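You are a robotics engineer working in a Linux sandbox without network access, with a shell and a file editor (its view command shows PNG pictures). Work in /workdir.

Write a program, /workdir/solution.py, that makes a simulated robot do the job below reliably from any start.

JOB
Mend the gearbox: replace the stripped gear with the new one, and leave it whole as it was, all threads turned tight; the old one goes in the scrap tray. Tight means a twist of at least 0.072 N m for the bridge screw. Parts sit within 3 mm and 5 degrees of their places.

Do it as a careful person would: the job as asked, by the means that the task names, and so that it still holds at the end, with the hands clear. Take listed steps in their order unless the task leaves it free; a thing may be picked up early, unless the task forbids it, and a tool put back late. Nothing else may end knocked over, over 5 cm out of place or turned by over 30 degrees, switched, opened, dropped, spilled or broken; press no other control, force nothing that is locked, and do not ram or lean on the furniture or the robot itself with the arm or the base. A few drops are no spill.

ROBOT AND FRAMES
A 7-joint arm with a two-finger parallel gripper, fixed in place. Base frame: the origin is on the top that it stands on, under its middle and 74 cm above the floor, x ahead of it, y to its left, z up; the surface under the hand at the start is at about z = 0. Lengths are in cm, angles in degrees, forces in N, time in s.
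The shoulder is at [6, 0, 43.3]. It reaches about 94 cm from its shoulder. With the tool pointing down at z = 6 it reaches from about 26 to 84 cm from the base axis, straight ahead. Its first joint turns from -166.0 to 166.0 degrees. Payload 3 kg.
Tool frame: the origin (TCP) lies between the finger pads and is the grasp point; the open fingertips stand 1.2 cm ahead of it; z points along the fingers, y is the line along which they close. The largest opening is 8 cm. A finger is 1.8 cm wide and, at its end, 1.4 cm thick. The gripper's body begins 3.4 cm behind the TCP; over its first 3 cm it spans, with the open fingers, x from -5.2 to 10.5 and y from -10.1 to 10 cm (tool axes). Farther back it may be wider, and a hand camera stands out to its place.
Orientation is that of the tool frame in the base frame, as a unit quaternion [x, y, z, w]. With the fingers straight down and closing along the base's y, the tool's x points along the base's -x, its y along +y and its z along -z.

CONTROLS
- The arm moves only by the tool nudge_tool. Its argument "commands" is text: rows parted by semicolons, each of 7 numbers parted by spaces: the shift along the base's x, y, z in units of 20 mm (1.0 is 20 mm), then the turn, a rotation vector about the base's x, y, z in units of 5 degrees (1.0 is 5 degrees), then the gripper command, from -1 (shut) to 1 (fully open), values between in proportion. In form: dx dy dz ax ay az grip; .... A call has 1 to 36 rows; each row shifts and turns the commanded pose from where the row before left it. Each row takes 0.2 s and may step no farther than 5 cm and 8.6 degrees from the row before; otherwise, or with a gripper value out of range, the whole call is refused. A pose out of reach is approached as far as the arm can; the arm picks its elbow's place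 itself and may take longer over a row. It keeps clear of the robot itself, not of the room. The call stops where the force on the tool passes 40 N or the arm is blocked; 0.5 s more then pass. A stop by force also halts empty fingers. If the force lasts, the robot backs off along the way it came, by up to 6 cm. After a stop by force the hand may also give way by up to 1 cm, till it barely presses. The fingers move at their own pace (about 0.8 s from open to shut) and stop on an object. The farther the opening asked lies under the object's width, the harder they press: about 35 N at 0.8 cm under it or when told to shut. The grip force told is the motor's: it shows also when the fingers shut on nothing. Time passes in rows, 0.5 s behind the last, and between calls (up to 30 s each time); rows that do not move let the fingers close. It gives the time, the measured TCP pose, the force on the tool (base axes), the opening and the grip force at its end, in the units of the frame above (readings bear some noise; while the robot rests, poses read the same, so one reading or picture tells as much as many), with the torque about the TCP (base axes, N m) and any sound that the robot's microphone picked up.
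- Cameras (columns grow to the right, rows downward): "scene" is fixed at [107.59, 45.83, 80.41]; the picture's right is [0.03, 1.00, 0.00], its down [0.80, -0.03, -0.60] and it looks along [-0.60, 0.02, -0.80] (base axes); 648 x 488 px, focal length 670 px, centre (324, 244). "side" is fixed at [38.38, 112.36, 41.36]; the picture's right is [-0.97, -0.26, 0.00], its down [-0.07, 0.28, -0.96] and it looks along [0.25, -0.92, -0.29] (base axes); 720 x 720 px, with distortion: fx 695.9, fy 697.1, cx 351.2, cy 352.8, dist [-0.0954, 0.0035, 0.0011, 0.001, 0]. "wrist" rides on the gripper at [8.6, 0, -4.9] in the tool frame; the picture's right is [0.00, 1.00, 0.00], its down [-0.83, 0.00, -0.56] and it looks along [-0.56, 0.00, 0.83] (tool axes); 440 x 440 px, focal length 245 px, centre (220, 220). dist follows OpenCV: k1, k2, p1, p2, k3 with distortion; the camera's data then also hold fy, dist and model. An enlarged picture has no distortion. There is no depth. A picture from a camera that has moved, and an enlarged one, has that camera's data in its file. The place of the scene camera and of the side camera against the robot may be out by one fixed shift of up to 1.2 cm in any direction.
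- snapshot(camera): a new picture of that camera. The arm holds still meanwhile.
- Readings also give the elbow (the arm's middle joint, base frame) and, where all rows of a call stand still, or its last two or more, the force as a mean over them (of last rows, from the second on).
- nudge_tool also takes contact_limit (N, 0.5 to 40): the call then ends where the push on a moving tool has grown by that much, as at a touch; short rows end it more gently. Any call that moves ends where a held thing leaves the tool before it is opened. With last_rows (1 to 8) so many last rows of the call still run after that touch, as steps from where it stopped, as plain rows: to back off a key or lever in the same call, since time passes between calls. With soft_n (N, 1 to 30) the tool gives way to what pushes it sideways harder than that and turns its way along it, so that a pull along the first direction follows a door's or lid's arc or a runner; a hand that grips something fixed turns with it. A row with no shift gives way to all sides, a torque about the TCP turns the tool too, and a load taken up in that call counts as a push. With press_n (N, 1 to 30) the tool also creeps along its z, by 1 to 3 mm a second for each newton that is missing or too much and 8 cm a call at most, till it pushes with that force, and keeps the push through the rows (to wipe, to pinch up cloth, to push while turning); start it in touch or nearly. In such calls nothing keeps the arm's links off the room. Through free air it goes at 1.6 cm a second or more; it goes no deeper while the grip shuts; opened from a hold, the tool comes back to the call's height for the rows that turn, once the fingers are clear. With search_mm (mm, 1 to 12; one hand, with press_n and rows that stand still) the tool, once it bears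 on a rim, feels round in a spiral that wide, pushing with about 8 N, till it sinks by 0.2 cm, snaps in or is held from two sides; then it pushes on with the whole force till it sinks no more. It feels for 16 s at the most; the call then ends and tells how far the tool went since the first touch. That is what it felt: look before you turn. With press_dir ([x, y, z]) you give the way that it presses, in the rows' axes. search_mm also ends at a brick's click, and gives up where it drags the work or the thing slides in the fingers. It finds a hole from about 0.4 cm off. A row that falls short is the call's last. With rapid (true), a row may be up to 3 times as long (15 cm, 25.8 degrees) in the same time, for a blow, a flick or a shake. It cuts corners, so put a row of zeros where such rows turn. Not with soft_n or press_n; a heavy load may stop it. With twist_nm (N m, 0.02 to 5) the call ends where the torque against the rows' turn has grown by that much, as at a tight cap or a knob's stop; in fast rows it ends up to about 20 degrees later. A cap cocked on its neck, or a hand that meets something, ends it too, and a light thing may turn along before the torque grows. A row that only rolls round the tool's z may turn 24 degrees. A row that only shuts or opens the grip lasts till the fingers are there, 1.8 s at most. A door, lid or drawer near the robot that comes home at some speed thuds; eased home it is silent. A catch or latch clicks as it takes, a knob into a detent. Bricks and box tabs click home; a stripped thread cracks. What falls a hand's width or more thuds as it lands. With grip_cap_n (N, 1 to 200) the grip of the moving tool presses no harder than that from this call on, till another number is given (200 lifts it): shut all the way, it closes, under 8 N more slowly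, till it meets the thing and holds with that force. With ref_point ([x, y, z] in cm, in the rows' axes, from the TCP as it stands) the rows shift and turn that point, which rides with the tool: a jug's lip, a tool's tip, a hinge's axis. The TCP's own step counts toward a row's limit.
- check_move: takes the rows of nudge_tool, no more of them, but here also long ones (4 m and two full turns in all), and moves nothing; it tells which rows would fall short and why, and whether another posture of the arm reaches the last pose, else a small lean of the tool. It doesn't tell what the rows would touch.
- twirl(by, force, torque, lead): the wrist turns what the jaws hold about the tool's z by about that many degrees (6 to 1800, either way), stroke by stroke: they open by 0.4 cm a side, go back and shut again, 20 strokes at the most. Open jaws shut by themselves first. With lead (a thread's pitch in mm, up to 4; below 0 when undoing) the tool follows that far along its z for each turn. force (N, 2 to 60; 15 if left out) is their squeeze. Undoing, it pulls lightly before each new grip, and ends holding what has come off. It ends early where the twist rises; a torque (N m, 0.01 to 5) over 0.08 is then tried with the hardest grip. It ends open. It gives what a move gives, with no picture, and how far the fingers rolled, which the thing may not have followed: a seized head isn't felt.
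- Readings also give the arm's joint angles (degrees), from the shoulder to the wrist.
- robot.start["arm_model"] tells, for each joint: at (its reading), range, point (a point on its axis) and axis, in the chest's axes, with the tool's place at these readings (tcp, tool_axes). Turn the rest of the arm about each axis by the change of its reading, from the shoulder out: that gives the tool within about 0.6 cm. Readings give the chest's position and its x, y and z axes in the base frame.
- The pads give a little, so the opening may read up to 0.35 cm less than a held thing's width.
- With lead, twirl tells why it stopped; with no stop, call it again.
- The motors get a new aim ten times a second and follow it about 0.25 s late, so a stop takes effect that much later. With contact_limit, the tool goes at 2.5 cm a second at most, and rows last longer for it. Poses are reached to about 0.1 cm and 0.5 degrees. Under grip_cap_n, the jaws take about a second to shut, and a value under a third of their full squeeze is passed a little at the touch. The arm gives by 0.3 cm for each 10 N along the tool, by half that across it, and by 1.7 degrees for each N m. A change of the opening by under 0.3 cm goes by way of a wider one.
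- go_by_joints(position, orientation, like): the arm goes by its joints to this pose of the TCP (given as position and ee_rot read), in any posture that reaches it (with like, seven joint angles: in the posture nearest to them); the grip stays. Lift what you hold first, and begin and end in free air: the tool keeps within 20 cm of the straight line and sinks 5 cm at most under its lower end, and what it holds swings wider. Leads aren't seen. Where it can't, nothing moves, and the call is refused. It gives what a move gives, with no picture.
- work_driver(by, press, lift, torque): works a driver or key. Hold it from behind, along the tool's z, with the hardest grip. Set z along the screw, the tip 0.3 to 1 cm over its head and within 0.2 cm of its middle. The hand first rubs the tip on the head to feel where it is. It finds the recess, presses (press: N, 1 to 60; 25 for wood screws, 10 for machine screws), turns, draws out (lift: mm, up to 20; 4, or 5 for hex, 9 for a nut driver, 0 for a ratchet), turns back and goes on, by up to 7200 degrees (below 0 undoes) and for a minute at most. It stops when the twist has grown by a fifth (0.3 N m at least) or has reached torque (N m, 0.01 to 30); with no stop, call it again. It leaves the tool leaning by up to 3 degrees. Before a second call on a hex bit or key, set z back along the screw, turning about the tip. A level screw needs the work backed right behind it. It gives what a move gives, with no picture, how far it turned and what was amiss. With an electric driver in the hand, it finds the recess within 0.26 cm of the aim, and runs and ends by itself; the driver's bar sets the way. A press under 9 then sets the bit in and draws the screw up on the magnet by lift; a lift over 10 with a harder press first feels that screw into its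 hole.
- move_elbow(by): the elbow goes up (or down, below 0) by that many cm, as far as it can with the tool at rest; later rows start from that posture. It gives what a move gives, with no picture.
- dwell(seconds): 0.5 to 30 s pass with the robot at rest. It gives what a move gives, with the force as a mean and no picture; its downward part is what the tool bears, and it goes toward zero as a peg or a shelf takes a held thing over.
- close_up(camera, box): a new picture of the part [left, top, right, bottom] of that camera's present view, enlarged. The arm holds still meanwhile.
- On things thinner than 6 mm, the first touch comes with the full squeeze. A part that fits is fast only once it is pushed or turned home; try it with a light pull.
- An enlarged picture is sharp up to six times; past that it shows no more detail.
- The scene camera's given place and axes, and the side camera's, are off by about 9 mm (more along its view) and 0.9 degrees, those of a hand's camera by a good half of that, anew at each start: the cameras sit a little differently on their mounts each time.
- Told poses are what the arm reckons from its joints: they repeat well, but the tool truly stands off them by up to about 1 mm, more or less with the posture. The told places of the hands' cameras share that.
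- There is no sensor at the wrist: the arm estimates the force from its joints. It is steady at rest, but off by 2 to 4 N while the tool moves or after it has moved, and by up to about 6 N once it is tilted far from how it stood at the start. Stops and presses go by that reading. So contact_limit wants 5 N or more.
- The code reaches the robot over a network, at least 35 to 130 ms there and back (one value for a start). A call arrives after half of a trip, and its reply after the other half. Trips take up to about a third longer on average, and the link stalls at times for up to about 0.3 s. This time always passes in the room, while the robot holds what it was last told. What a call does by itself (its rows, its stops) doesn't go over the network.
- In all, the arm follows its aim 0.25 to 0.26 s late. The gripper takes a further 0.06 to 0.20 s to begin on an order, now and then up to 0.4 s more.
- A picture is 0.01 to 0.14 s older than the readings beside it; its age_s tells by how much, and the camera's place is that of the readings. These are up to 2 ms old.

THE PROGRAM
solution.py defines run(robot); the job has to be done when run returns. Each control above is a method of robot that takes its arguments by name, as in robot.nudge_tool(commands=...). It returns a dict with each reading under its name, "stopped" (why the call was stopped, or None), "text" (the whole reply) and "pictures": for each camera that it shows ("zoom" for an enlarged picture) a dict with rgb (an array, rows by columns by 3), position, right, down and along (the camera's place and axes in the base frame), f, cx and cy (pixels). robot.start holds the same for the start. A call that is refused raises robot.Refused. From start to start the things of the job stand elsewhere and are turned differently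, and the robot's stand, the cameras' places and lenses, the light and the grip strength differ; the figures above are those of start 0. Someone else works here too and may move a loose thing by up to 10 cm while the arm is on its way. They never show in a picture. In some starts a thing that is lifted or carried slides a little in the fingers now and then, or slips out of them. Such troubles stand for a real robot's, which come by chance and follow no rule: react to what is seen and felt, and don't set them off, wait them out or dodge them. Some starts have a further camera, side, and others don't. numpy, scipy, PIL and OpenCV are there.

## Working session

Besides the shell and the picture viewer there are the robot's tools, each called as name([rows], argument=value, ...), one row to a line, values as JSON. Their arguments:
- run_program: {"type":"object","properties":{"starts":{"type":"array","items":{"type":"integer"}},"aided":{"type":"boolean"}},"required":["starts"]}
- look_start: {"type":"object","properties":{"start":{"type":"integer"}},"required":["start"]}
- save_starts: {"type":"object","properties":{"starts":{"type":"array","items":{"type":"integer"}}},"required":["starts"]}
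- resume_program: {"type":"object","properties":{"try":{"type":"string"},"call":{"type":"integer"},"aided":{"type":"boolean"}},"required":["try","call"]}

Start 0 reads:
time: 0.0
position: [45.02, 18.12, 29.33]
ee_rot: [0.0, 1.0, 0.0, 0.0]
wrist_force: [0.0, 0.0, 0.0]
moment: [0.0, 0.0, 0.0]
opening: 8.0
grip_force: 0.1
joint angles: [22.1, -6.8, 2.8, 149.7, 0.6, 37.1, 24.5]
elbow: [10.0, 1.98, 75.7]
chest position: [0.01, -0.01, 43.31]
chest axes: [[1.0, 0.0, 0.0], [0.0, 1.0, 0.0], [0.0, 0.0, 1.0]]
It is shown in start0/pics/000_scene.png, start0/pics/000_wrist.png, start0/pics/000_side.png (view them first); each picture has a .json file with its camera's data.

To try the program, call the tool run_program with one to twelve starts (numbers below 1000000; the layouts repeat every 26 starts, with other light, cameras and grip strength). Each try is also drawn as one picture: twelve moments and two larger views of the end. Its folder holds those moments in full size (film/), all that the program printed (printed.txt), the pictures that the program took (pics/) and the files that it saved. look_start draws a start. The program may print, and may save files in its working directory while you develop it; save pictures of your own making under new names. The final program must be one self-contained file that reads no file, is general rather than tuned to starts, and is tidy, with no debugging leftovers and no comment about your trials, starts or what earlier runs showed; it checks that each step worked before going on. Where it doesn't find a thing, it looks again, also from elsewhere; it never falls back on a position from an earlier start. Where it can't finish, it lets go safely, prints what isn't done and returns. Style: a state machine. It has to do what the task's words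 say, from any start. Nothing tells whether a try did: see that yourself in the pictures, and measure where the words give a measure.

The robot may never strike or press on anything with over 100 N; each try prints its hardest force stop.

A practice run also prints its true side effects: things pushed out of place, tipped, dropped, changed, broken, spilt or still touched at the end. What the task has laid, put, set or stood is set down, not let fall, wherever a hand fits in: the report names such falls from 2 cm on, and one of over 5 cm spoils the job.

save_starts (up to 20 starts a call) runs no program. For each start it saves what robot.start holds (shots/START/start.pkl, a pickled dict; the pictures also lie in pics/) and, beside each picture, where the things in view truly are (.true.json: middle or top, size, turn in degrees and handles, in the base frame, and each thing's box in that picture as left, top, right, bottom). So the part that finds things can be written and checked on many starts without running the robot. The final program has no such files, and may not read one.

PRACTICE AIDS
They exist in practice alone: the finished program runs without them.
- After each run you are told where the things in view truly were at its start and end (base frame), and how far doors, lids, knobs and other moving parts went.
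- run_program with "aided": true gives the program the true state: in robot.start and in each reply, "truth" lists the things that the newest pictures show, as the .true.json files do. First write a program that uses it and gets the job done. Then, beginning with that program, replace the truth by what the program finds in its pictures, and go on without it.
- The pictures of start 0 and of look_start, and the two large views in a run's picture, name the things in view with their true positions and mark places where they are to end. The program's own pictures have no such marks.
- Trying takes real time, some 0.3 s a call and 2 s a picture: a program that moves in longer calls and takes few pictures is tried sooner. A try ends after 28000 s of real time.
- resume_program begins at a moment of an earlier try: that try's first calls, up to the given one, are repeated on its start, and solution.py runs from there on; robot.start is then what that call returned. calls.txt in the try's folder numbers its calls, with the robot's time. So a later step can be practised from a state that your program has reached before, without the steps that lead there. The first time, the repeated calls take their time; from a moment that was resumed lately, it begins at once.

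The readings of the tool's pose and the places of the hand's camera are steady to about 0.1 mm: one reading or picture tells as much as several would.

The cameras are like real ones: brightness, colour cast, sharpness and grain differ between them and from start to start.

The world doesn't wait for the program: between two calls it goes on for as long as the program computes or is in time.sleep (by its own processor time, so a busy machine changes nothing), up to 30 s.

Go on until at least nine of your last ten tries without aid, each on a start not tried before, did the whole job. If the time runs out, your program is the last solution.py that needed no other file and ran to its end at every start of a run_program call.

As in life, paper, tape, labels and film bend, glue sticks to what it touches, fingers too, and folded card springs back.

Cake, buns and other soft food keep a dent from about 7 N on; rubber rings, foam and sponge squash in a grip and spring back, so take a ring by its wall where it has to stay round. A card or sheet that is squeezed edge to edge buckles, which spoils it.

```bash
cd /workdir; ls -laR . | head -50; cat start0/pics/*.json; nproc; free -g; python3 -V
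```

```text
.:
total 16
drwxr-xr-x  4 agent agent 4096 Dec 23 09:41 .
drwxr-xr-x 22 root  root  4096 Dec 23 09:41 ..
drwxr-xr-x  2 agent agent 4096 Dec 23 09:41 pics
drwxr-xr-x  3 agent agent 4096 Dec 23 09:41 start0

./pics:
total 8
drwxr-xr-x 2 agent agent 4096 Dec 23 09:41 .
drwxr-xr-x 4 agent agent 4096 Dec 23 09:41 ..

./start0:
total 12
drwxr-xr-x 3 agent agent 4096 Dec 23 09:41 .
drwxr-xr-x 4 agent agent 4096 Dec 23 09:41 ..
drwxr-xr-x 2 agent agent 4096 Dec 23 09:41 pics

./start0/pics:
total 1436
drwxr-xr-x 2 agent agent   4096 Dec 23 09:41 .
drwxr-xr-x 3 agent agent   4096 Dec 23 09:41 ..
-rw-r--r-- 1 agent agent    194 Jan  1  1970 000_scene.json
-rw-r--r-- 1 agent agent 425801 Jan  1  1970 000_scene.png
-rw-r--r-- 1 agent agent    273 Jan  1  1970 000_side.json
-rw-r--r-- 1 agent agent 734386 Jan  1  1970 000_side.png
-rw-r--r-- 1 agent agent    190 Jan  1  1970 000_wrist.json
-rw-r--r-- 1 agent agent 285476 Jan  1  1970 000_wrist.png
{"position": [107.59, 45.83, 80.41], "right": [0.0315, 0.9995, 0.0], "down": [0.7968, -0.0251, -0.6037], "along": [-0.6034, 0.019, -0.7972], "f": 670.4, "cx": 324.0, "cy": 244.0, "age_s": 0.081}{"position": [38.38, 112.36, 41.36], "right": [-0.9651, -0.262, 0.0], "down": [-0.0748, 0.2755, -0.9584], "along": [0.2511, -0.9249, -0.2855], "f": 695.9, "cx": 351.2, "cy": 352.8, "fy": 697.1, "dist": [-0.0954, 0.0035, 0.0011, 0.001, 0], "model": "radial", "age_s": 0.098}{"position": [36.5, 17.94, 34.28], "right": [0.0006, 1.0, 0.0008], "down": [0.8272, -0.001, 0.5619], "along": [0.5619, 0.0003, -0.8272], "f": 245.0, "cx": 220.0, "cy": 220.0, "age_s": 0.033}2
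               total        used        free      shared  buff/cache   available
Mem:               3           0           3           0           0           3
Swap:              0           0           0
Python 3.13.15
```

View /workdir/start0/pics/000_scene.png

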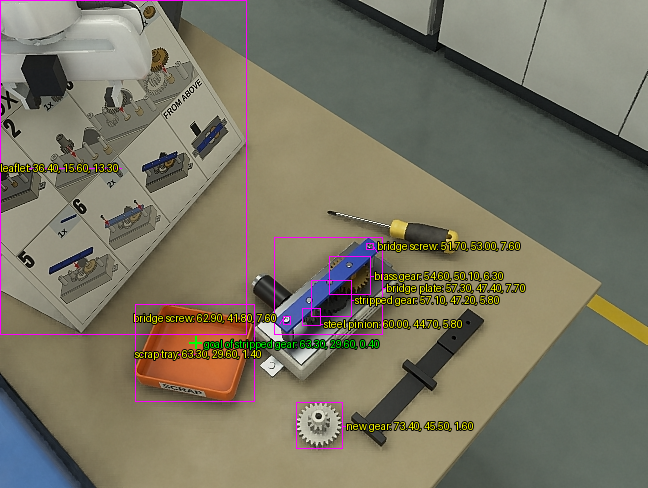

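View /workdir/start0/pics/000_wrist.png

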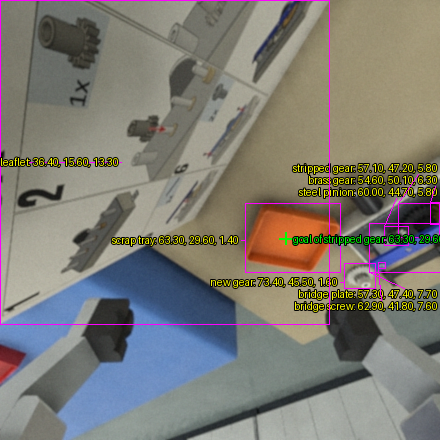

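View /workdir/start0/pics/000_side.png

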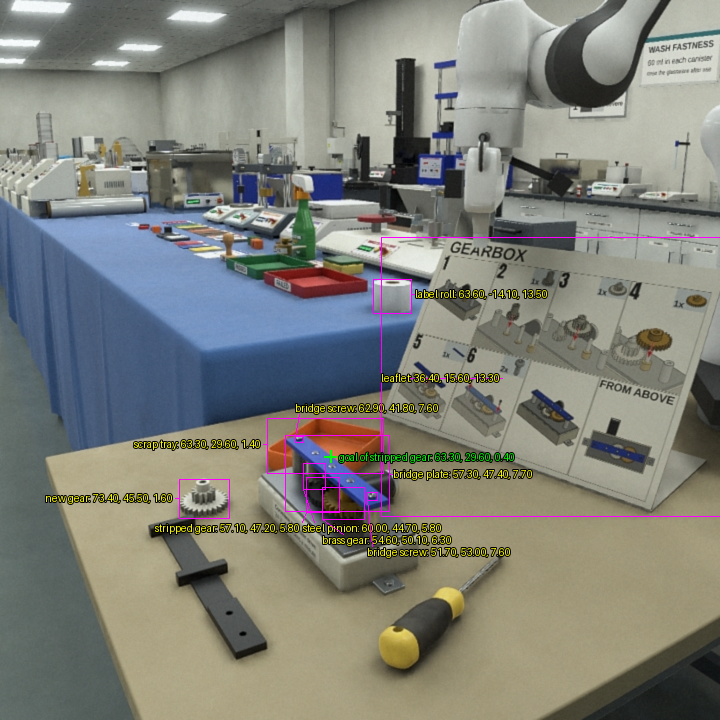

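save_starts(starts=[0,1,2,3,4,5,6,7,8,9,10,11,12,13,14,15,16,17,18,19])

```text
shots/0: start.pkl, pics/000_scene.true.json, pics/000_wrist.true.json, pics/000_side.true.json
shots/1: start.pkl, pics/000_scene.true.json, pics/000_wrist.true.json, pics/000_side.true.json
shots/2: start.pkl, pics/000_scene.true.json, pics/000_wrist.true.json, pics/000_side.true.json
shots/3: start.pkl, pics/000_scene.true.json, pics/000_wrist.true.json, pics/000_side.true.json
shots/4: start.pkl, pics/000_scene.true.json, pics/000_wrist.true.json, pics/000_side.true.json
shots/5: start.pkl, pics/000_scene.true.json, pics/000_wrist.true.json, pics/000_side.true.json
shots/6: start.pkl, pics/000_scene.true.json, pics/000_wrist.true.json, pics/000_side.true.json
shots/7: start.pkl, pics/000_scene.true.json, pics/000_wrist.true.json, pics/000_side.true.json
shots/8: start.pkl, pics/000_scene.true.json, pics/000_wrist.true.json, pics/000_side.true.json
shots/9: start.pkl, pics/000_scene.true.json, pics/000_wrist.true.json, pics/000_side.true.json
shots/10: start.pkl, pics/000_scene.true.json, pics/000_wrist.true.json, pics/000_side.true.json
shots/11: start.pkl, pics/000_scene.true.json, pics/000_wrist.true.json, pics/000_side.true.json
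shots/12: start.pkl, pics/000_scene.true.json, pics/000_wrist.true.json, pics/000_side.true.json
shots/13: start.pkl, pics/000_scene.true.json, pics/000_wrist.true.json, pics/000_side.true.json
shots/14: start.pkl, pics/000_scene.true.json, pics/000_wrist.true.json, pics/000_side.true.json
shots/15: start.pkl, pics/000_scene.true.json, pics/000_wrist.true.json, pics/000_side.true.json
shots/16: start.pkl, pics/000_scene.true.json, pics/000_wrist.true.json, pics/000_side.true.json
shots/17: start.pkl, pics/000_scene.true.json, pics/000_wrist.true.json, pics/000_side.true.json
shots/18: start.pkl, pics/000_scene.true.json, pics/000_wrist.true.json, pics/000_side.true.json
shots/19: start.pkl, pics/000_scene.true.json, pics/000_wrist.true.json, pics/000_side.true.json
```

save_starts(starts=[20,21,22,23,24,25,26,27,28,29,30,31,32,33,34,35,36,37,38,39])

```text
shots/20: start.pkl, pics/000_scene.true.json, pics/000_wrist.true.json, pics/000_side.true.json
shots/21: start.pkl, pics/000_scene.true.json, pics/000_wrist.true.json, pics/000_side.true.json
shots/22: start.pkl, pics/000_scene.true.json, pics/000_wrist.true.json, pics/000_side.true.json
shots/23: start.pkl, pics/000_scene.true.json, pics/000_wrist.true.json, pics/000_side.true.json
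shots/24: start.pkl, pics/000_scene.true.json, pics/000_wrist.true.json, pics/000_side.true.json
shots/25: start.pkl, pics/000_scene.true.json, pics/000_wrist.true.json, pics/000_side.true.json
shots/26: start.pkl, pics/000_scene.true.json, pics/000_wrist.true.json, pics/000_side.true.json
shots/27: start.pkl, pics/000_scene.true.json, pics/000_wrist.true.json, pics/000_side.true.json
shots/28: start.pkl, pics/000_scene.true.json, pics/000_wrist.true.json, pics/000_side.true.json
shots/29: start.pkl, pics/000_scene.true.json, pics/000_wrist.true.json, pics/000_side.true.json
shots/30: start.pkl, pics/000_scene.true.json, pics/000_wrist.true.json, pics/000_side.true.json
shots/31: start.pkl, pics/000_scene.true.json, pics/000_wrist.true.json, pics/000_side.true.json
shots/32: start.pkl, pics/000_scene.true.json, pics/000_wrist.true.json, pics/000_side.true.json
shots/33: start.pkl, pics/000_scene.true.json, pics/000_wrist.true.json, pics/000_side.true.json
shots/34: start.pkl, pics/000_scene.true.json, pics/000_wrist.true.json, pics/000_side.true.json
shots/35: start.pkl, pics/000_scene.true.json, pics/000_wrist.true.json, pics/000_side.true.json
shots/36: start.pkl, pics/000_scene.true.json, pics/000_wrist.true.json, pics/000_side.true.json
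shots/37: start.pkl, pics/000_scene.true.json, pics/000_wrist.true.json, pics/000_side.true.json
shots/38: start.pkl, pics/000_scene.true.json, pics/000_wrist.true.json, pics/000_side.true.json
shots/39: start.pkl, pics/000_scene.true.json, pics/000_wrist.true.json, pics/000_side.true.json
```

```bash
cd /workdir; ls -la shots/0 shots/0/pics; cat shots/0/pics/000_scene.true.json; echo; cat shots/0/pics/000_side.true.json; python3 -c "
import pickle
d=pickle.load(open('shots/0/start.pkl','rb'))
for k,v in d.items():
    if k=='pictures':
        for c,p in v.items(): print(c,{a:(b.shape if a=='rgb' else b) for a,b in p.items()})
    else: print(k,v)
"; pip list 2>/dev/null
```

```text
shots/0:
total 3028
drwxr-xr-x  3 agent agent    4096 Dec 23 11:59 .
drwxr-xr-x 42 agent agent    4096 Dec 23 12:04 ..
drwxr-xr-x  2 agent agent    4096 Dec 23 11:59 pics
-rw-r--r--  1 agent agent 3087810 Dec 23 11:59 start.pkl

shots/0/pics:
total 1464
drwxr-xr-x 2 agent agent   4096 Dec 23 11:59 .
drwxr-xr-x 3 agent agent   4096 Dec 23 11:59 ..
-rw-r--r-- 1 agent agent    194 Jan  1  1970 000_scene.json
-rw-r--r-- 1 agent agent 427250 Jan  1  1970 000_scene.png
-rw-r--r-- 1 agent agent   1670 Jan  1  1970 000_scene.true.json
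-rw-r--r-- 1 agent agent    273 Jan  1  1970 000_side.json
-rw-r--r-- 1 agent agent 749045 Jan  1  1970 000_side.png
-rw-r--r-- 1 agent agent   1703 Jan  1  1970 000_side.true.json
-rw-r--r-- 1 agent agent    190 Jan  1  1970 000_wrist.json
-rw-r--r-- 1 agent agent 284221 Jan  1  1970 000_wrist.png
-rw-r--r-- 1 agent agent   1641 Jan  1  1970 000_wrist.true.json
{"time_s": 0.0, "things": [{"name": "steel pinion", "centre": [60.0, 44.7, 5.8], "size": [2.8, 2.8, 3.1], "yaw": 135.0, "tilt": 0, "foot_top_z": [4.2, 7.3], "box": [302, 308, 320, 325]}, {"name": "new gear", "centre": [73.4, 45.5, 1.6], "size": [5.6, 5.6, 3.1], "yaw": 70.0, "tilt": 0, "foot_top_z": [0.0, 3.1], "box": [296, 402, 342, 448]}, {"name": "brass gear", "centre": [54.6, 50.1, 6.3], "size": [5.6, 5.6, 2.0], "yaw": 135.0, "tilt": 0, "foot_top_z": [5.3, 7.3], "box": [329, 256, 370, 294]}, {"name": "bridge plate", "centre": [57.3, 47.4, 7.7], "size": [18.0, 2.4, 0.6], "yaw": 135.0, "tilt": 0, "foot_top_z": [7.4, 8.0], "box": [274, 237, 382, 334]}, {"name": "bridge screw", "centre": [62.9, 41.8, 7.6], "size": [0.9, 0.9, 1.5], "yaw": 135.0, "tilt": 0, "foot_top_z": [6.9, 8.4], "box": [283, 316, 290, 324]}, {"name": "bridge screw", "centre": [51.7, 53.0, 7.6], "size": [0.9, 0.9, 1.5], "yaw": 135.0, "tilt": 0, "foot_top_z": [6.9, 8.4], "box": [366, 243, 373, 249]}, {"name": "stripped gear", "centre": [57.1, 47.2, 5.8], "size": [5.6, 5.1, 3.1], "yaw": 135.0, "tilt": 0, "foot_top_z": [4.2, 7.3], "box": [311, 280, 351, 316]}, {"name": "scrap", "top": [63.3, 29.6, 0.4], "size": [12.4, 10.4], "yaw": 76.0}, {"name": "leaflet", "centre": [36.4, 15.6, 13.3], "size": [42.0, 19.3, 26.5], "yaw": 150.0, "tilt": 0, "foot_top_z": [0.0, 26.5], "box": [0, 0, 246, 334]}, {"name": "scrap tray", "centre": [63.3, 29.6, 1.4], "size":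 [13.0, 11.0, 2.8], "yaw": 76.0, "tilt": 0, "foot_top_z": [0.0, 2.8], "box": [135, 304, 254, 401]}, {"name": "label roll", "centre": [63.6, -14.1, 13.5], "size": [7.0, 6.7, 5.0], "yaw": 135.0, "tilt": 0, "foot_top_z": [11.0, 16.0]}]}
{"time_s": 0.0, "things": [{"name": "steel pinion", "centre": [60.0, 44.7, 5.8], "size": [2.8, 2.8, 3.1], "yaw": 135.0, "tilt": 0, "foot_top_z": [4.2, 7.3], "box": [303, 463, 325, 489]}, {"name": "new gear", "centre": [73.4, 45.5, 1.6], "size": [5.6, 5.6, 3.1], "yaw": 70.0, "tilt": 0, "foot_top_z": [0.0, 3.1], "box": [179, 479, 229, 518]}, {"name": "brass gear", "centre": [54.6, 50.1, 6.3], "size": [5.6, 5.6, 2.0], "yaw": 135.0, "tilt": 0, "foot_top_z": [5.3, 7.3], "box": [322, 487, 364, 519]}, {"name": "bridge plate", "centre": [57.3, 47.4, 7.7], "size": [18.0, 2.4, 0.6], "yaw": 135.0, "tilt": 0, "foot_top_z": [7.4, 8.0], "box": [285, 435, 389, 511]}, {"name": "bridge screw", "centre": [62.9, 41.8, 7.6], "size": [0.9, 0.9, 1.5], "yaw": 135.0, "tilt": 0, "foot_top_z": [6.9, 8.4], "box": [295, 436, 303, 442]}, {"name": "bridge screw", "centre": [51.7, 53.0, 7.6], "size": [0.9, 0.9, 1.5], "yaw": 135.0, "tilt": 0, "foot_top_z": [6.9, 8.4], "box": [367, 492, 377, 500]}, {"name": "stripped gear", "centre": [57.1, 47.2, 5.8], "size": [5.6, 5.1, 3.1], "yaw": 135.0, "tilt": 0, "foot_top_z": [4.2, 7.3], "box": [306, 477, 339, 512]}, {"name": "scrap", "top": [63.3, 29.6, 0.4], "size": [12.4, 10.4], "yaw": 76.0}, {"name": "leaflet", "centre": [36.4, 15.6, 13.3], "size": [42.0, 19.3, 26.5], "yaw": 150.0, "tilt": 0, "foot_top_z": [0.0, 26.5], "box": [381, 237, 726, 516]}, {"name": "scrap tray", "centre": [63.3, 29.6, 1.4], "size": [13.0, 11.0, 2.8], "yaw": 76.0, "tilt": 0, "foot_top_z": [0.0, 2.8], "box": [267, 418, 383, 473]}, {"name": "label roll", "centre":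 [63.6, -14.1, 13.5], "size": [7.0, 6.7, 5.0], "yaw": 135.0, "tilt": 0, "foot_top_z": [11.0, 16.0], "box": [373, 279, 411, 313]}]}stopped None
text time: 0.0
position: [45.02, 18.12, 29.33]
ee_rot: [0.0, 1.0, 0.0, 0.0]
wrist_force: [0.0, 0.0, 0.0]
moment: [0.0, 0.0, 0.0]
opening: 8.0
grip_force: 0.1
joint angles: [22.1, -6.8, 2.8, 149.7, 0.6, 37.1, 24.5]
elbow: [10.0, 1.98, 75.7]
chest position: [0.01, -0.01, 43.31]
chest axes: [[1.0, 0.0, 0.0], [0.0, 1.0, 0.0], [0.0, 0.0, 1.0]]
time 0.0
position [45.02, 18.12, 29.33]
ee_rot [0.0, 1.0, 0.0, 0.0]
wrist_force [0.0, 0.0, 0.0]
moment [0.0, 0.0, 0.0]
opening 8.0
grip_force 0.1
joint angles [22.1, -6.8, 2.8, 149.7, 0.6, 37.1, 24.5]
elbow [10.0, 1.98, 75.7]
chest position [0.01, -0.01, 43.31]
chest axes [[1.0, 0.0, 0.0], [0.0, 1.0, 0.0], [0.0, 0.0, 1.0]]
scene {'position': array([107.59,  45.83,  80.41]), 'right': array([0.0315, 0.9995, 0.    ]), 'down': array([ 0.7968, -0.0251, -0.6037]), 'along': array([-0.6034,  0.019 , -0.7972]), 'f': 670.4, 'cx': 324.0, 'cy': 244.0, 'age_s': 0.081, 'rgb': (488, 648, 3)}
wrist {'position': array([36.5 , 17.94, 34.28]), 'right': array([6.e-04, 1.e+00, 8.e-04]), 'down': array([ 0.8272, -0.001 ,  0.5619]), 'along': array([ 5.619e-01,  3.000e-04, -8.272e-01]), 'f': 245.0, 'cx': 220.0, 'cy': 220.0, 'age_s': 0.033, 'rgb': (440, 440, 3)}
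side {'position': array([ 38.38, 112.36,  41.36]), 'right': array([-0.9651, -0.262 ,  0.    ]), 'down': array([-0.0748,  0.2755, -0.9584]), 'along': array([ 0.2511, -0.9249, -0.2855]), 'f': 695.9, 'cx': 351.2, 'cy': 352.8, 'fy': 697.1, 'dist': array([-0.0954,  0.0035,  0.0011,  0.001 ,  0.    ]), 'model': 'radial', 'age_s': 0.098, 'rgb': (720, 720, 3)}
arm_model {'at': [22.13, -6.81, 2.81, 149.65, 0.59, 37.13, 24.5], 'range': [[-164.0, 164.0], [-99.0, 99.0], [-164.0, 164.0], [6.0, 174.0], [-164.0, 164.0], [-33.0, 179.0], [-209.0, 119.0]], 'point': [[6.0, 0.0, 0.0], [6.0, 0.0, 0.0], [2.53, -1.41, 31.38], [9.96, 2.05, 32.36], [37.01, 14.46, 6.73], [37.01, 14.46, 6.73], [45.02, 18.1, -3.97]], 'axis': [[0.0, 0.0, 1.0], [-0.3768, 0.9263, 0.0], [-0.1098, -0.0446, 0.993], [-0.4214, 0.9068, -0.0058], [0.5495, 0.2503, -0.7971], [-0.414, 0.9103, 0.0004], [0.0001, 0.0005, -1.0]], 'slides': [False, False, False, False, False, False, False], 'tcp': [45.02, 18.11, -13.97], 'tool_axes': [[-1.0, 0.0007, -0.0001], [0.0007, 1.0, 0.0005], [0.0001, 0.0005, -1.0]]}
```

```bash
cd /workdir; python3 -c "
import pickle,json,numpy as np
for s in range(40):
    d=pickle.load(open(f'shots/{s}/start.pkl','rb'))
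    th={}
    for c in ['scene','side','wrist']:
        try:
            for t in json.load(open(f'shots/{s}/pics/000_{c}.true.json'))['things']:
                th.setdefault(t['name'],t)
        except Exception as e: pass
    p=d['pictures']
    print(s,list(p),d['position'],d['ee_rot'],'scene',p['scene']['position'],p['scene']['f'],p['scene']['rgb'].shape,'wr',p['wrist']['f'],p['wrist']['rgb'].shape, p['wrist'].get('dist'), p['scene'].get('dist'))
    for n in ['bridge plate','stripped gear','brass gear','new gear','scrap tray','leaflet']:
        if n in th: print('    ',n,th[n]['centre'],th[n]['size'],th[n]['yaw'])
    print('    ',[n for n in th if n not in ['bridge plate','stripped gear','brass gear','new gear','scrap tray','leaflet','scrap','bridge screw','steel pinion']])
"; python3 -c "import cv2,scipy,numpy,PIL;print(cv2.__version__,scipy.__version__,numpy.__version__,PIL.__version__)"; python3 -c "import matplotlib"; python3 -c "import torch"; python3 -c "import sklearn"
```

```text
0 ['scene', 'wrist', 'side'] [45.02, 18.12, 29.33] [0.0, 1.0, 0.0, 0.0] scene [107.59  45.83  80.41] 670.4 (488, 648, 3) wr 245.0 (440, 440, 3) None None
     bridge plate [57.3, 47.4, 7.7] [18.0, 2.4, 0.6] 135.0
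     stripped gear [57.1, 47.2, 5.8] [5.6, 5.1, 3.1] 135.0
     brass gear [54.6, 50.1, 6.3] [5.6, 5.6, 2.0] 135.0
     new gear [73.4, 45.5, 1.6] [5.6, 5.6, 3.1] 70.0
     scrap tray [63.3, 29.6, 1.4] [13.0, 11.0, 2.8] 76.0
     leaflet [36.4, 15.6, 13.3] [42.0, 19.3, 26.5] 150.0
     ['label roll']
1 ['scene', 'wrist', 'side'] [48.98, -8.43, 36.14] [0.0, 1.0, 0.0, 0.001] scene [41.81 87.72 70.66] 670.4 (488, 648, 3) wr 245.0 (440, 440, 3) None None
     bridge plate [60.8, 36.8, 7.7] [18.0, 2.4, 0.6] 135.0
     stripped gear [60.7, 36.6, 5.8] [5.6, 5.1, 3.1] 135.0
     brass gear [58.1, 39.5, 6.3] [5.6, 5.6, 2.0] 135.0
     new gear [82.6, 23.7, 1.6] [5.6, 5.6, 3.1] 38.0
     leaflet [39.8, 11.5, 13.3] [42.0, 19.3, 26.5] 133.0
     ['label roll', 'label printer power switch', 'label printer print key']
2 ['scene', 'wrist', 'side'] [48.13, 6.6, 32.93] [0.0, 1.0, 0.0, 0.001] scene [ 58.26  97.62 106.76] 670.4 (488, 648, 3) wr 245.0 (440, 440, 3) None None
     bridge plate [50.2, 40.3, 7.7] [18.0, 2.4, 0.6] 135.0
     stripped gear [50.0, 40.1, 5.8] [5.6, 5.1, 3.1] 135.0
     brass gear [47.5, 43.0, 6.3] [5.6, 5.6, 2.0] 135.0
     new gear [74.2, 32.3, 1.6] [5.6, 5.6, 3.1] -7.0
     scrap tray [64.4, 18.3, 1.4] [13.0, 11.0, 2.8] 135.0
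     leaflet [33.5, 14.6, 13.3] [42.0, 19.3, 26.5] 124.0
     ['label roll']
3 ['scene', 'wrist', 'side'] [39.52, 28.15, 27.42] [0.0, 1.0, 0.0, 0.0] scene [48.75 85.78 78.94] 670.4 (488, 648, 3) wr 245.0 (440, 440, 3) None None
     bridge plate [43.1, 40.3, 7.7] [18.0, 2.4, 0.6] 135.0
     stripped gear [43.0, 40.1, 5.8] [5.6, 5.1, 3.1] 135.0
     brass gear [40.4, 43.0, 6.3] [5.6, 5.6, 2.0] 135.0
     new gear [66.1, 35.8, 1.6] [5.6, 5.6, 3.1] -7.0
     scrap tray [56.1, 20.4, 1.4] [13.0, 11.0, 2.8] -3.0
     leaflet [24.6, 20.1, 13.3] [42.0, 19.3, 26.5] 134.0
     ['cross screwdriver']
4 ['scene', 'wrist', 'side'] [45.09, 17.84, 35.24] [-0.001, 1.0, 0.0, 0.0] scene [112.3   35.28  80.58] 599.0 (488, 648, 3) wr 245.0 (440, 440, 3) None None
     bridge plate [50.2, 40.3, 7.7] [18.0, 2.4, 0.6] 135.0
     stripped gear [50.0, 40.1, 5.8] [5.6, 5.1, 3.1] 135.0
     brass gear [47.5, 43.0, 6.3] [5.6, 5.6, 2.0] 135.0
     new gear [79.3, 38.5, 1.6] [5.6, 5.6, 3.1] 25.0
     scrap tray [72.5, 26.2, 1.4] [13.0, 11.0, 2.8] -50.0
     leaflet [27.7, 24.2, 13.3] [42.0, 19.3, 26.5] 139.0
     []
5 ['scene', 'wrist', 'side'] [46.59, 18.5, 35.62] [0.0, 1.0, 0.0, 0.0] scene [134.93  13.06  94.82] 670.4 (488, 648, 3) wr 245.0 (440, 440, 3) None None
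     bridge plate [43.1, 54.4, 7.7] [18.0, 2.4, 0.6] 135.0
     stripped gear [43.0, 54.3, 5.8] [5.6, 5.1, 3.1] 135.0
     brass gear [40.4, 57.1, 6.3] [5.6, 5.6, 2.0] 135.0
     new gear [43.8, 65.3, 1.6] [5.6, 5.6, 3.1] 6.0
     leaflet [18.0, 31.9, 13.3] [42.0, 19.3, 26.5] 123.0
     ['label roll', 'label printer power switch']
6 ['scene', 'wrist', 'side'] [46.49, 31.17, 32.04] [0.001, 1.0, 0.0, 0.0] scene [42.79 94.05 68.7 ] 641.1 (488, 648, 3) wr 245.0 (440, 440, 3) None None
     bridge plate [50.2, 40.3, 7.7] [18.0, 2.4, 0.6] 135.0
     stripped gear [50.0, 40.1, 5.8] [5.6, 5.1, 3.1] 135.0
     brass gear [47.5, 43.0, 6.3] [5.6, 5.6, 2.0] 135.0
     new gear [70.8, 39.0, 1.6] [5.6, 5.6, 3.1] 15.0
     scrap tray [65.1, 25.2, 1.4] [13.0, 11.0, 2.8] 130.0
     leaflet [24.9, 23.2, 13.3] [42.0, 19.3, 26.5] 124.0
     ['cross screwdriver']
7 ['scene', 'wrist', 'side'] [47.7, 8.83, 31.56] [0.0, 1.0, 0.0, 0.0] scene [ 57.16 111.98  59.14] 605.5 (488, 648, 3) wr 245.0 (440, 440, 3) None None
     bridge plate [57.3, 47.4, 7.7] [18.0, 2.4, 0.6] 135.0
     stripped gear [57.1, 47.2, 5.8] [5.6, 5.1, 3.1] 135.0
     brass gear [54.6, 50.1, 6.3] [5.6, 5.6, 2.0] 135.0
     new gear [67.2, 49.1, 1.6] [5.6, 5.6, 3.1] -72.0
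     leaflet [37.4, 26.6, 13.3] [42.0, 19.3, 26.5] 137.0
     ['label roll', 'label printer power switch']
8 ['scene', 'wrist', 'side'] [16.46, 37.1, 27.26] [0.0, 1.0, 0.0, 0.0] scene [120.94  21.61  74.9 ] 536.7 (488, 648, 3) wr 245.0 (440, 440, 3) None None
     bridge plate [60.8, 43.8, 7.7] [18.0, 2.4, 0.6] 135.0
     stripped gear [60.7, 43.7, 5.8] [5.6, 5.1, 3.1] 135.0
     brass gear [58.1, 46.5, 6.3] [5.6, 5.6, 2.0] 135.0
     new gear [78.0, 41.8, 1.6] [5.6, 5.6, 3.1] 127.0
     leaflet [40.7, 20.6, 13.3] [42.0, 19.3, 26.5] 126.0
     []
9 ['scene', 'wrist', 'side'] [43.72, 32.06, 36.96] [0.0, 1.0, 0.0, 0.0] scene [117.12  26.16  80.71] 580.7 (488, 648, 3) wr 245.0 (440, 440, 3) None None
     bridge plate [64.3, 40.3, 7.7] [18.0, 2.4, 0.6] 135.0
     stripped gear [64.2, 40.1, 5.8] [5.6, 5.1, 3.1] 135.0
     brass gear [61.7, 43.0, 6.3] [5.6, 5.6, 2.0] 135.0
     new gear [69.7, 45.6, 1.6] [5.6, 5.6, 3.1] -125.0
     leaflet [46.9, 13.5, 13.3] [42.0, 19.3, 26.5] 134.0
     ['cross screwdriver']
10 ['scene', 'wrist', 'side'] [43.71, 34.98, 32.98] [0.0, 1.0, 0.0, 0.001] scene [44.48 91.31 67.31] 670.4 (488, 648, 3) wr 245.0 (440, 440, 3) None None
     bridge plate [50.2, 33.2, 7.7] [18.0, 2.4, 0.6] 135.0
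     stripped gear [50.0, 33.1, 5.8] [5.6, 5.1, 3.1] 135.0
     brass gear [47.5, 35.9, 6.3] [5.6, 5.6, 2.0] 135.0
     new gear [54.4, 40.2, 1.6] [5.6, 5.6, 3.1] 173.0
     leaflet [27.7, 18.7, 13.3] [42.0, 19.3, 26.5] 134.0
     ['cross screwdriver']
11 ['scene', 'wrist', 'side'] [26.62, 42.68, 33.0] [0.0, 1.0, 0.0, 0.0] scene [ 54.77 107.09  56.76] 608.1 (488, 648, 3) wr 245.0 (440, 440, 3) None None
     bridge plate [60.8, 36.8, 7.7] [18.0, 2.4, 0.6] 135.0
     stripped gear [60.7, 36.6, 5.8] [5.6, 5.1, 3.1] 135.0
     brass gear [58.1, 39.5, 6.3] [5.6, 5.6, 2.0] 135.0
     new gear [82.6, 32.4, 1.6] [5.6, 5.6, 3.1] -172.0
     leaflet [37.8, 10.9, 13.3] [42.0, 19.3, 26.5] 130.0
     ['cross screwdriver']
12 ['scene', 'wrist', 'side'] [23.01, 42.9, 33.93] [0.0, 1.0, 0.0, 0.0] scene [ 26.55 100.38  70.9 ] 670.4 (488, 648, 3) wr 245.0 (440, 440, 3) None None
     bridge plate [53.7, 50.9, 7.7] [18.0, 2.4, 0.6] 135.0
     stripped gear [53.6, 50.8, 5.8] [5.6, 5.1, 3.1] 135.0
     brass gear [51.1, 53.6, 6.3] [5.6, 5.6, 2.0] 135.0
     new gear [56.6, 59.1, 1.6] [5.6, 5.6, 3.1] -32.0
     leaflet [31.4, 25.5, 13.3] [42.0, 19.3, 26.5] 138.0
     []
13 ['scene', 'wrist', 'side'] [35.21, 36.8, 32.35] [0.0, 1.0, 0.0, 0.0] scene [32.42 95.56 64.46] 670.4 (488, 648, 3) wr 245.0 (440, 440, 3) None None
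     bridge plate [57.3, 47.4, 7.7] [18.0, 2.4, 0.6] 135.0
     stripped gear [57.1, 47.2, 5.8] [5.6, 5.1, 3.1] 135.0
     brass gear [54.6, 50.1, 6.3] [5.6, 5.6, 2.0] 135.0
     new gear [59.9, 56.9, 1.6] [5.6, 5.6, 3.1] 86.0
     leaflet [41.6, 22.7, 13.3] [42.0, 19.3, 26.5] 152.0
     ['cross screwdriver']
14 ['scene', 'wrist', 'side'] [48.58, 6.58, 32.28] [0.0, 1.0, 0.0, 0.0] scene [120.28  30.85  63.1 ] 602.0 (488, 648, 3) wr 245.0 (440, 440, 3) None None
     bridge plate [53.7, 43.8, 7.7] [18.0, 2.4, 0.6] 135.0
     stripped gear [53.6, 43.7, 5.8] [5.6, 5.1, 3.1] 135.0
     brass gear [51.1, 46.5, 6.3] [5.6, 5.6, 2.0] 135.0
     new gear [40.4, 40.8, 1.6] [5.6, 5.6, 3.1] -136.0
     scrap tray [62.3, 23.9, 1.4] [13.0, 11.0, 2.8] 128.0
     leaflet [29.1, 20.0, 13.3] [42.0, 19.3, 26.5] 142.0
     ['label roll']
15 ['scene', 'wrist', 'side'] [10.48, 38.97, 36.4] [0.0, 1.0, 0.0, 0.0] scene [-32.9   99.13  69.51] 617.2 (488, 648, 3) wr 245.0 (440, 440, 3) None None
     bridge plate [7.0, 64.0, 7.7] [18.0, 2.4, 0.6] 180.0
     stripped gear [7.0, 63.8, 5.8] [5.6, 5.1, 3.1] 180.0
     brass gear [3.2, 64.0, 6.3] [5.6, 5.6, 2.0] 180.0
     new gear [17.0, 71.6, 1.6] [5.6, 5.6, 3.1] 37.0
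     leaflet [9.4, 40.5, 13.3] [42.0, 19.3, 26.5] -173.0
     []
16 ['scene', 'wrist', 'side'] [16.18, 47.3, 28.56] [0.0, 1.0, 0.0, 0.0] scene [47.35 92.85 87.91] 523.6 (488, 648, 3) wr 245.0 (440, 440, 3) None None
     bridge plate [57.3, 40.3, 7.7] [18.0, 2.4, 0.6] 135.0
     stripped gear [57.1, 40.1, 5.8] [5.6, 5.1, 3.1] 135.0
     brass gear [54.6, 43.0, 6.3] [5.6, 5.6, 2.0] 135.0
     new gear [67.9, 41.0, 1.6] [5.6, 5.6, 3.1] -65.0
     ['cross screwdriver']
17 ['scene', 'wrist', 'side'] [48.32, -4.69, 31.36] [0.0, 1.0, 0.0, 0.001] scene [103.54  24.46  86.02] 525.5 (488, 648, 3) wr 245.0 (440, 440, 3) None None
     bridge plate [53.7, 43.8, 7.7] [18.0, 2.4, 0.6] 135.0
     stripped gear [53.6, 43.7, 5.8] [5.6, 5.1, 3.1] 135.0
     brass gear [51.1, 46.5, 6.3] [5.6, 5.6, 2.0] 135.0
     new gear [74.4, 38.6, 1.6] [5.6, 5.6, 3.1] 174.0
     leaflet [38.2, 22.8, 13.3] [42.0, 19.3, 26.5] 134.0
     ['label roll', 'label printer lid']
18 ['scene', 'wrist', 'side'] [23.03, 42.82, 28.0] [0.0, 1.0, 0.0, 0.0] scene [60.81 94.71 80.55] 542.9 (488, 648, 3) wr 245.0 (440, 440, 3) None None
     bridge plate [57.3, 47.4, 7.7] [18.0, 2.4, 0.6] 135.0
     stripped gear [57.1, 47.2, 5.8] [5.6, 5.1, 3.1] 135.0
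     brass gear [54.6, 50.1, 6.3] [5.6, 5.6, 2.0] 135.0
     new gear [68.5, 46.8, 1.6] [5.6, 5.6, 3.1] 55.0
     leaflet [36.2, 26.6, 13.3] [42.0, 19.3, 26.5] 117.0
     ['cross screwdriver']
19 ['scene', 'wrist', 'side'] [51.54, 21.81, 27.91] [-0.002, 1.0, -0.001, 0.0] scene [40.13 71.43 79.32] 670.4 (488, 648, 3) wr 245.0 (440, 440, 3) None None
     bridge plate [50.2, 33.2, 7.7] [18.0, 2.4, 0.6] 135.0
     stripped gear [50.0, 33.1, 5.8] [5.6, 5.1, 3.1] 135.0
     brass gear [47.5, 35.9, 6.3] [5.6, 5.6, 2.0] 135.0
     new gear [73.6, 28.1, 1.6] [5.6, 5.6, 3.1] -46.0
     scrap tray [63.8, 16.0, 1.4] [13.0, 11.0, 2.8] 134.0
     leaflet [36.0, 9.0, 13.3] [42.0, 19.3, 26.5] 149.0
     ['cross screwdriver']
20 ['scene', 'wrist', 'side'] [50.18, 24.78, 29.08] [0.0, 1.0, 0.0, 0.0] scene [44.63 87.66 59.14] 670.4 (488, 648, 3) wr 245.0 (440, 440, 3) None None
     bridge plate [53.7, 29.7, 7.7] [18.0, 2.4, 0.6] 135.0
     stripped gear [53.6, 29.5, 5.8] [5.6, 5.1, 3.1] 135.0
     brass gear [51.1, 32.4, 6.3] [5.6, 5.6, 2.0] 135.0
     new gear [62.1, 31.9, 1.6] [5.6, 5.6, 3.1] -142.0
     scrap tray [66.8, 12.1, 1.4] [13.0, 11.0, 2.8] 120.0
     leaflet [39.0, 7.3, 13.3] [42.0, 19.3, 26.5] 142.0
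     ['cross screwdriver']
21 ['scene', 'wrist', 'side'] [42.91, 18.19, 37.19] [0.001, 1.0, 0.0, 0.001] scene [65.57 90.05 72.01] 621.3 (488, 648, 3) wr 245.0 (440, 440, 3) None None
     bridge plate [57.3, 33.2, 7.7] [18.0, 2.4, 0.6] 135.0
     stripped gear [57.1, 33.1, 5.8] [5.6, 5.1, 3.1] 135.0
     brass gear [54.6, 35.9, 6.3] [5.6, 5.6, 2.0] 135.0
     new gear [78.1, 14.1, 1.6] [5.6, 5.6, 3.1] 3.0
     leaflet [39.1, 10.4, 13.3] [42.0, 19.3, 26.5] 126.0
     []
22 ['scene', 'wrist', 'side'] [29.85, 32.61, 36.9] [0.0, 1.0, 0.0, 0.0] scene [69.72 92.22 79.75] 593.2 (488, 648, 3) wr 245.0 (440, 440, 3) None None
     bridge plate [64.3, 40.3, 7.7] [18.0, 2.4, 0.6] 135.0
     stripped gear [64.2, 40.1, 5.8] [5.6, 5.1, 3.1] 135.0
     brass gear [61.7, 43.0, 6.3] [5.6, 5.6, 2.0] 135.0
     new gear [77.8, 38.1, 1.6] [5.6, 5.6, 3.1] -162.0
     leaflet [43.6, 18.1, 13.3] [42.0, 19.3, 26.5] 129.0
     []
23 ['scene', 'wrist', 'side'] [32.83, 35.73, 29.39] [0.001, 1.0, 0.0, -0.001] scene [32.85 77.56 69.96] 670.4 (488, 648, 3) wr 245.0 (440, 440, 3) None None
     bridge plate [57.3, 33.2, 7.7] [18.0, 2.4, 0.6] 135.0
     stripped gear [57.1, 33.1, 5.8] [5.6, 5.1, 3.1] 135.0
     brass gear [54.6, 35.9, 6.3] [5.6, 5.6, 2.0] 135.0
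     new gear [75.8, 31.4, 1.6] [5.6, 5.6, 3.1] -172.0
     leaflet [41.4, 9.4, 13.3] [42.0, 19.3, 26.5] 153.0
     ['cross screwdriver']
24 ['scene', 'wrist', 'side'] [19.32, 50.83, 37.22] [0.003, 1.0, -0.001, 0.0] scene [104.04  35.11  88.49] 464.2 (488, 648, 3) wr 245.0 (440, 440, 3) None None
     bridge plate [57.3, 47.4, 7.7] [18.0, 2.4, 0.6] 135.0
     stripped gear [57.1, 47.2, 5.8] [5.6, 5.1, 3.1] 135.0
     brass gear [54.6, 50.1, 6.3] [5.6, 5.6, 2.0] 135.0
     new gear [79.9, 35.3, 1.6] [5.6, 5.6, 3.1] 33.0
     []
25 ['scene', 'wrist', 'side'] [51.87, 8.12, 28.37] [0.0, 1.0, 0.0, 0.0] scene [43.08 84.77 69.74] 670.4 (488, 648, 3) wr 245.0 (440, 440, 3) None None
     bridge plate [57.3, 33.2, 7.7] [18.0, 2.4, 0.6] 135.0
     stripped gear [57.1, 33.1, 5.8] [5.6, 5.1, 3.1] 135.0
     brass gear [54.6, 35.9, 6.3] [5.6, 5.6, 2.0] 135.0
     new gear [68.9, 32.3, 1.6] [5.6, 5.6, 3.1] -97.0
     scrap tray [73.0, 15.4, 1.4] [13.0, 11.0, 2.8] 88.0
     leaflet [35.1, 14.2, 13.3] [42.0, 19.3, 26.5] 133.0
     ['label roll']
26 ['scene', 'wrist', 'side'] [48.36, 28.24, 30.98] [0.0, 1.0, 0.0, 0.0] scene [46.65 92.06 76.72] 670.4 (488, 648, 3) wr 245.0 (440, 440, 3) None None
     bridge plate [57.3, 47.4, 7.7] [18.0, 2.4, 0.6] 135.0
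     stripped gear [57.1, 47.2, 5.8] [5.6, 5.1, 3.1] 135.0
     brass gear [54.6, 50.1, 6.3] [5.6, 5.6, 2.0] 135.0
     new gear [73.4, 45.5, 1.6] [5.6, 5.6, 3.1] 70.0
     scrap tray [63.3, 29.6, 1.4] [13.0, 11.0, 2.8] 76.0
     leaflet [36.4, 15.6, 13.3] [42.0, 19.3, 26.5] 150.0
     ['cross screwdriver']
27 ['scene', 'wrist', 'side'] [15.9, 45.8, 28.1] [-0.001, 1.0, 0.0, 0.001] scene [149.47   6.43  87.99] 670.4 (488, 648, 3) wr 245.0 (440, 440, 3) None None
     bridge plate [60.8, 36.8, 7.7] [18.0, 2.4, 0.6] 135.0
     stripped gear [60.7, 36.6, 5.8] [5.6, 5.1, 3.1] 135.0
     brass gear [58.1, 39.5, 6.3] [5.6, 5.6, 2.0] 135.0
     new gear [82.6, 23.7, 1.6] [5.6, 5.6, 3.1] 38.0
     ['cross screwdriver']
28 ['scene', 'wrist', 'side'] [31.87, 44.16, 34.73] [0.0, 1.0, 0.0, 0.0] scene [66.59 87.05 72.28] 634.0 (488, 648, 3) wr 245.0 (440, 440, 3) None None
     bridge plate [50.2, 40.3, 7.7] [18.0, 2.4, 0.6] 135.0
     stripped gear [50.0, 40.1, 5.8] [5.6, 5.1, 3.1] 135.0
     brass gear [47.5, 43.0, 6.3] [5.6, 5.6, 2.0] 135.0
     new gear [74.2, 32.3, 1.6] [5.6, 5.6, 3.1] -7.0
     leaflet [33.5, 14.6, 13.3] [42.0, 19.3, 26.5] 124.0
     ['cross screwdriver']
29 ['scene', 'wrist', 'side'] [49.63, -5.0, 35.19] [-0.001, 1.0, 0.0, 0.0] scene [46.77 80.3  85.27] 670.4 (488, 648, 3) wr 245.0 (440, 440, 3) None None
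     bridge plate [43.1, 40.3, 7.7] [18.0, 2.4, 0.6] 135.0
     stripped gear [43.0, 40.1, 5.8] [5.6, 5.1, 3.1] 135.0
     brass gear [40.4, 43.0, 6.3] [5.6, 5.6, 2.0] 135.0
     new gear [66.1, 35.8, 1.6] [5.6, 5.6, 3.1] -7.0
     scrap tray [56.1, 20.4, 1.4] [13.0, 11.0, 2.8] -3.0
     leaflet [24.6, 20.1, 13.3] [42.0, 19.3, 26.5] 134.0
     ['label roll']
30 ['scene', 'wrist', 'side'] [13.06, 52.45, 30.44] [0.0, 1.0, 0.0, 0.0] scene [ 27.42 114.81  61.6 ] 670.4 (488, 648, 3) wr 245.0 (440, 440, 3) None None
     bridge plate [50.2, 40.3, 7.7] [18.0, 2.4, 0.6] 135.0
     stripped gear [50.0, 40.1, 5.8] [5.6, 5.1, 3.1] 135.0
     brass gear [47.5, 43.0, 6.3] [5.6, 5.6, 2.0] 135.0
     new gear [79.3, 38.5, 1.6] [5.6, 5.6, 3.1] 25.0
     leaflet [27.7, 24.2, 13.3] [42.0, 19.3, 26.5] 139.0
     ['cross screwdriver']
31 ['scene', 'wrist', 'side'] [32.86, 35.96, 34.73] [0.0, 1.0, 0.001, 0.001] scene [137.49  -5.3   78.37] 670.4 (488, 648, 3) wr 245.0 (440, 440, 3) None None
     bridge plate [43.1, 54.4, 7.7] [18.0, 2.4, 0.6] 135.0
     stripped gear [43.0, 54.3, 5.8] [5.6, 5.1, 3.1] 135.0
     brass gear [40.4, 57.1, 6.3] [5.6, 5.6, 2.0] 135.0
     new gear [43.8, 65.3, 1.6] [5.6, 5.6, 3.1] 6.0
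     leaflet [18.0, 31.9, 13.3] [42.0, 19.3, 26.5] 123.0
     []
32 ['scene', 'wrist', 'side'] [49.4, 2.03, 29.21] [0.0, 1.0, 0.0, 0.0] scene [ 52.43 103.37  58.13] 632.8 (488, 648, 3) wr 245.0 (440, 440, 3) None None
     bridge plate [50.2, 40.3, 7.7] [18.0, 2.4, 0.6] 135.0
     stripped gear [50.0, 40.1, 5.8] [5.6, 5.1, 3.1] 135.0
     brass gear [47.5, 43.0, 6.3] [5.6, 5.6, 2.0] 135.0
     new gear [70.8, 39.0, 1.6] [5.6, 5.6, 3.1] 15.0
     scrap tray [65.1, 25.2, 1.4] [13.0, 11.0, 2.8] 130.0
     leaflet [24.9, 23.2, 13.3] [42.0, 19.3, 26.5] 124.0
     ['label roll', 'label printer power switch']
33 ['scene', 'wrist', 'side'] [43.42, -4.22, 32.69] [0.0, 1.0, 0.0, 0.0] scene [ 48.41 106.13  75.18] 655.7 (488, 648, 3) wr 245.0 (440, 440, 3) None None
     bridge plate [57.3, 47.4, 7.7] [18.0, 2.4, 0.6] 135.0
     stripped gear [57.1, 47.2, 5.8] [5.6, 5.1, 3.1] 135.0
     brass gear [54.6, 50.1, 6.3] [5.6, 5.6, 2.0] 135.0
     new gear [67.2, 49.1, 1.6] [5.6, 5.6, 3.1] -72.0
     leaflet [37.4, 26.6, 13.3] [42.0, 19.3, 26.5] 137.0
     ['label printer power switch', 'label roll', 'label printer print key', 'label printer lid']
34 ['scene', 'wrist', 'side'] [51.48, 19.47, 31.53] [0.0, 1.0, 0.0, 0.0] scene [53.16 97.7  60.39] 670.4 (488, 648, 3) wr 245.0 (440, 440, 3) None None
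     bridge plate [60.8, 43.8, 7.7] [18.0, 2.4, 0.6] 135.0
     stripped gear [60.7, 43.7, 5.8] [5.6, 5.1, 3.1] 135.0
     brass gear [58.1, 46.5, 6.3] [5.6, 5.6, 2.0] 135.0
     new gear [78.0, 41.8, 1.6] [5.6, 5.6, 3.1] 127.0
     scrap tray [75.3, 25.8, 1.4] [13.0, 11.0, 2.8] -89.0
     leaflet [40.7, 20.6, 13.3] [42.0, 19.3, 26.5] 126.0
     ['label roll']
35 ['scene', 'wrist', 'side'] [37.24, 24.09, 38.01] [0.002, 1.0, 0.001, 0.001] scene [122.13  13.27  77.06] 562.3 (488, 648, 3) wr 245.0 (440, 440, 3) None None
     bridge plate [64.3, 40.3, 7.7] [18.0, 2.4, 0.6] 135.0
     stripped gear [64.2, 40.1, 5.8] [5.6, 5.1, 3.1] 135.0
     brass gear [61.7, 43.0, 6.3] [5.6, 5.6, 2.0] 135.0
     new gear [69.7, 45.6, 1.6] [5.6, 5.6, 3.1] -125.0
     leaflet [46.9, 13.5, 13.3] [42.0, 19.3, 26.5] 134.0
     []
36 ['scene', 'wrist', 'side'] [46.91, -12.5, 32.89] [0.0, 1.0, 0.0, 0.0] scene [27.14 93.67 62.18] 670.4 (488, 648, 3) wr 245.0 (440, 440, 3) None None
     bridge plate [50.2, 33.2, 7.7] [18.0, 2.4, 0.6] 135.0
     stripped gear [50.0, 33.1, 5.8] [5.6, 5.1, 3.1] 135.0
     brass gear [47.5, 35.9, 6.3] [5.6, 5.6, 2.0] 135.0
     new gear [54.4, 40.2, 1.6] [5.6, 5.6, 3.1] 173.0
     scrap tray [56.9, 5.6, 1.4] [13.0, 11.0, 2.8] 143.0
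     leaflet [27.7, 18.7, 13.3] [42.0, 19.3, 26.5] 134.0
     ['label roll', 'label printer power switch', 'label printer print key']
37 ['scene', 'wrist', 'side'] [42.44, 23.59, 35.72] [0.001, 1.0, 0.001, -0.001] scene [60.13 89.92 68.45] 670.4 (488, 648, 3) wr 245.0 (440, 440, 3) None None
     bridge plate [60.8, 36.8, 7.7] [18.0, 2.4, 0.6] 135.0
     stripped gear [60.7, 36.6, 5.8] [5.6, 5.1, 3.1] 135.0
     brass gear [58.1, 39.5, 6.3] [5.6, 5.6, 2.0] 135.0
     new gear [82.6, 32.4, 1.6] [5.6, 5.6, 3.1] -172.0
     scrap tray [62.5, 16.5, 1.4] [13.0, 11.0, 2.8] 97.0
     leaflet [37.8, 10.9, 13.3] [42.0, 19.3, 26.5] 130.0
     ['cross screwdriver']
38 ['scene', 'wrist', 'side'] [27.36, 38.18, 35.39] [0.0, 1.0, 0.0, 0.0] scene [ 27.32 102.2   64.18] 647.7 (488, 648, 3) wr 245.0 (440, 440, 3) None None
     bridge plate [53.7, 50.9, 7.7] [18.0, 2.4, 0.6] 135.0
     stripped gear [53.6, 50.8, 5.8] [5.6, 5.1, 3.1] 135.0
     brass gear [51.1, 53.6, 6.3] [5.6, 5.6, 2.0] 135.0
     new gear [56.6, 59.1, 1.6] [5.6, 5.6, 3.1] -32.0
     leaflet [31.4, 25.5, 13.3] [42.0, 19.3, 26.5] 138.0
     []
39 ['scene', 'wrist', 'side'] [52.12, -3.83, 37.88] [0.001, 1.0, 0.0, 0.0] scene [19.93 87.08 75.34] 636.1 (488, 648, 3) wr 245.0 (440, 440, 3) None None
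     bridge plate [57.3, 47.4, 7.7] [18.0, 2.4, 0.6] 135.0
     stripped gear [57.1, 47.2, 5.8] [5.6, 5.1, 3.1] 135.0
     brass gear [54.6, 50.1, 6.3] [5.6, 5.6, 2.0] 135.0
     new gear [59.9, 56.9, 1.6] [5.6, 5.6, 3.1] 86.0
     leaflet [41.6, 22.7, 13.3] [42.0, 19.3, 26.5] 152.0
     ['label roll', 'label printer power switch', 'label printer print key', 'label printer lid']
4.12.0 1.16.1 2.3.5 12.3.0Traceback (most recent call last):
  File "<string>", line 1, in <module>
    import matplotlib
ModuleNotFoundError: No module named 'matplotlib'
Traceback (most recent call last):
  File "<string>", line 1, in <module>
    import torch
ModuleNotFoundError: No module named 'torch'
Traceback (most recent call last):
  File "<string>", line 1, in <module>
    import sklearn
ModuleNotFoundError: No module named 'sklearn'
```

```bash
cd /workdir; mkdir -p dev; cat > dev/mont.py <<'E'
import sys,cv2,numpy as np
def mont(ims,cols,out,w=None,labels=None):
    o=[]
    for i,im in enumerate(ims):
        if isinstance(im,str): im=cv2.imread(im)
        if w: im=cv2.resize(im,(w,int(im.shape[0]*w/im.shape[1])),interpolation=cv2.INTER_AREA if w<im.shape[1] else cv2.INTER_CUBIC)
        im=im.copy()
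        if labels: cv2.putText(im,str(labels[i]),(4,18),0,0.6,(0,0,255),2)
        o.append(im)
    H=max(i.shape[0] for i in o);W=max(i.shape[1] for i in o)
    rows=(len(o)+cols-1)//cols
    M=np.zeros((rows*H,cols*W,3),np.uint8)
    for i,im in enumerate(o):
        r,c=divmod(i,cols);M[r*H:r*H+im.shape[0],c*W:c*W+im.shape[1]]=im
    cv2.imwrite(out,M)
if __name__=='__main__':
    mont(sys.argv[4:],int(sys.argv[2]),sys.argv[1],int(sys.argv[3]) or None,[a.split('/')[-1][:-4] for a in sys.argv[4:]])
E
python3 -c "
import sys;sys.path.insert(0,'dev')
from mont import *
mont([f'shots/{s}/pics/000_scene.png' for s in range(12)],4,'dev/m1.png',490,list(range(12)))
mont([f'shots/{s}/pics/000_scene.png' for s in range(12,26)],4,'dev/m2.png',490,list(range(12,26)))
"
```

```text
(no output)
```

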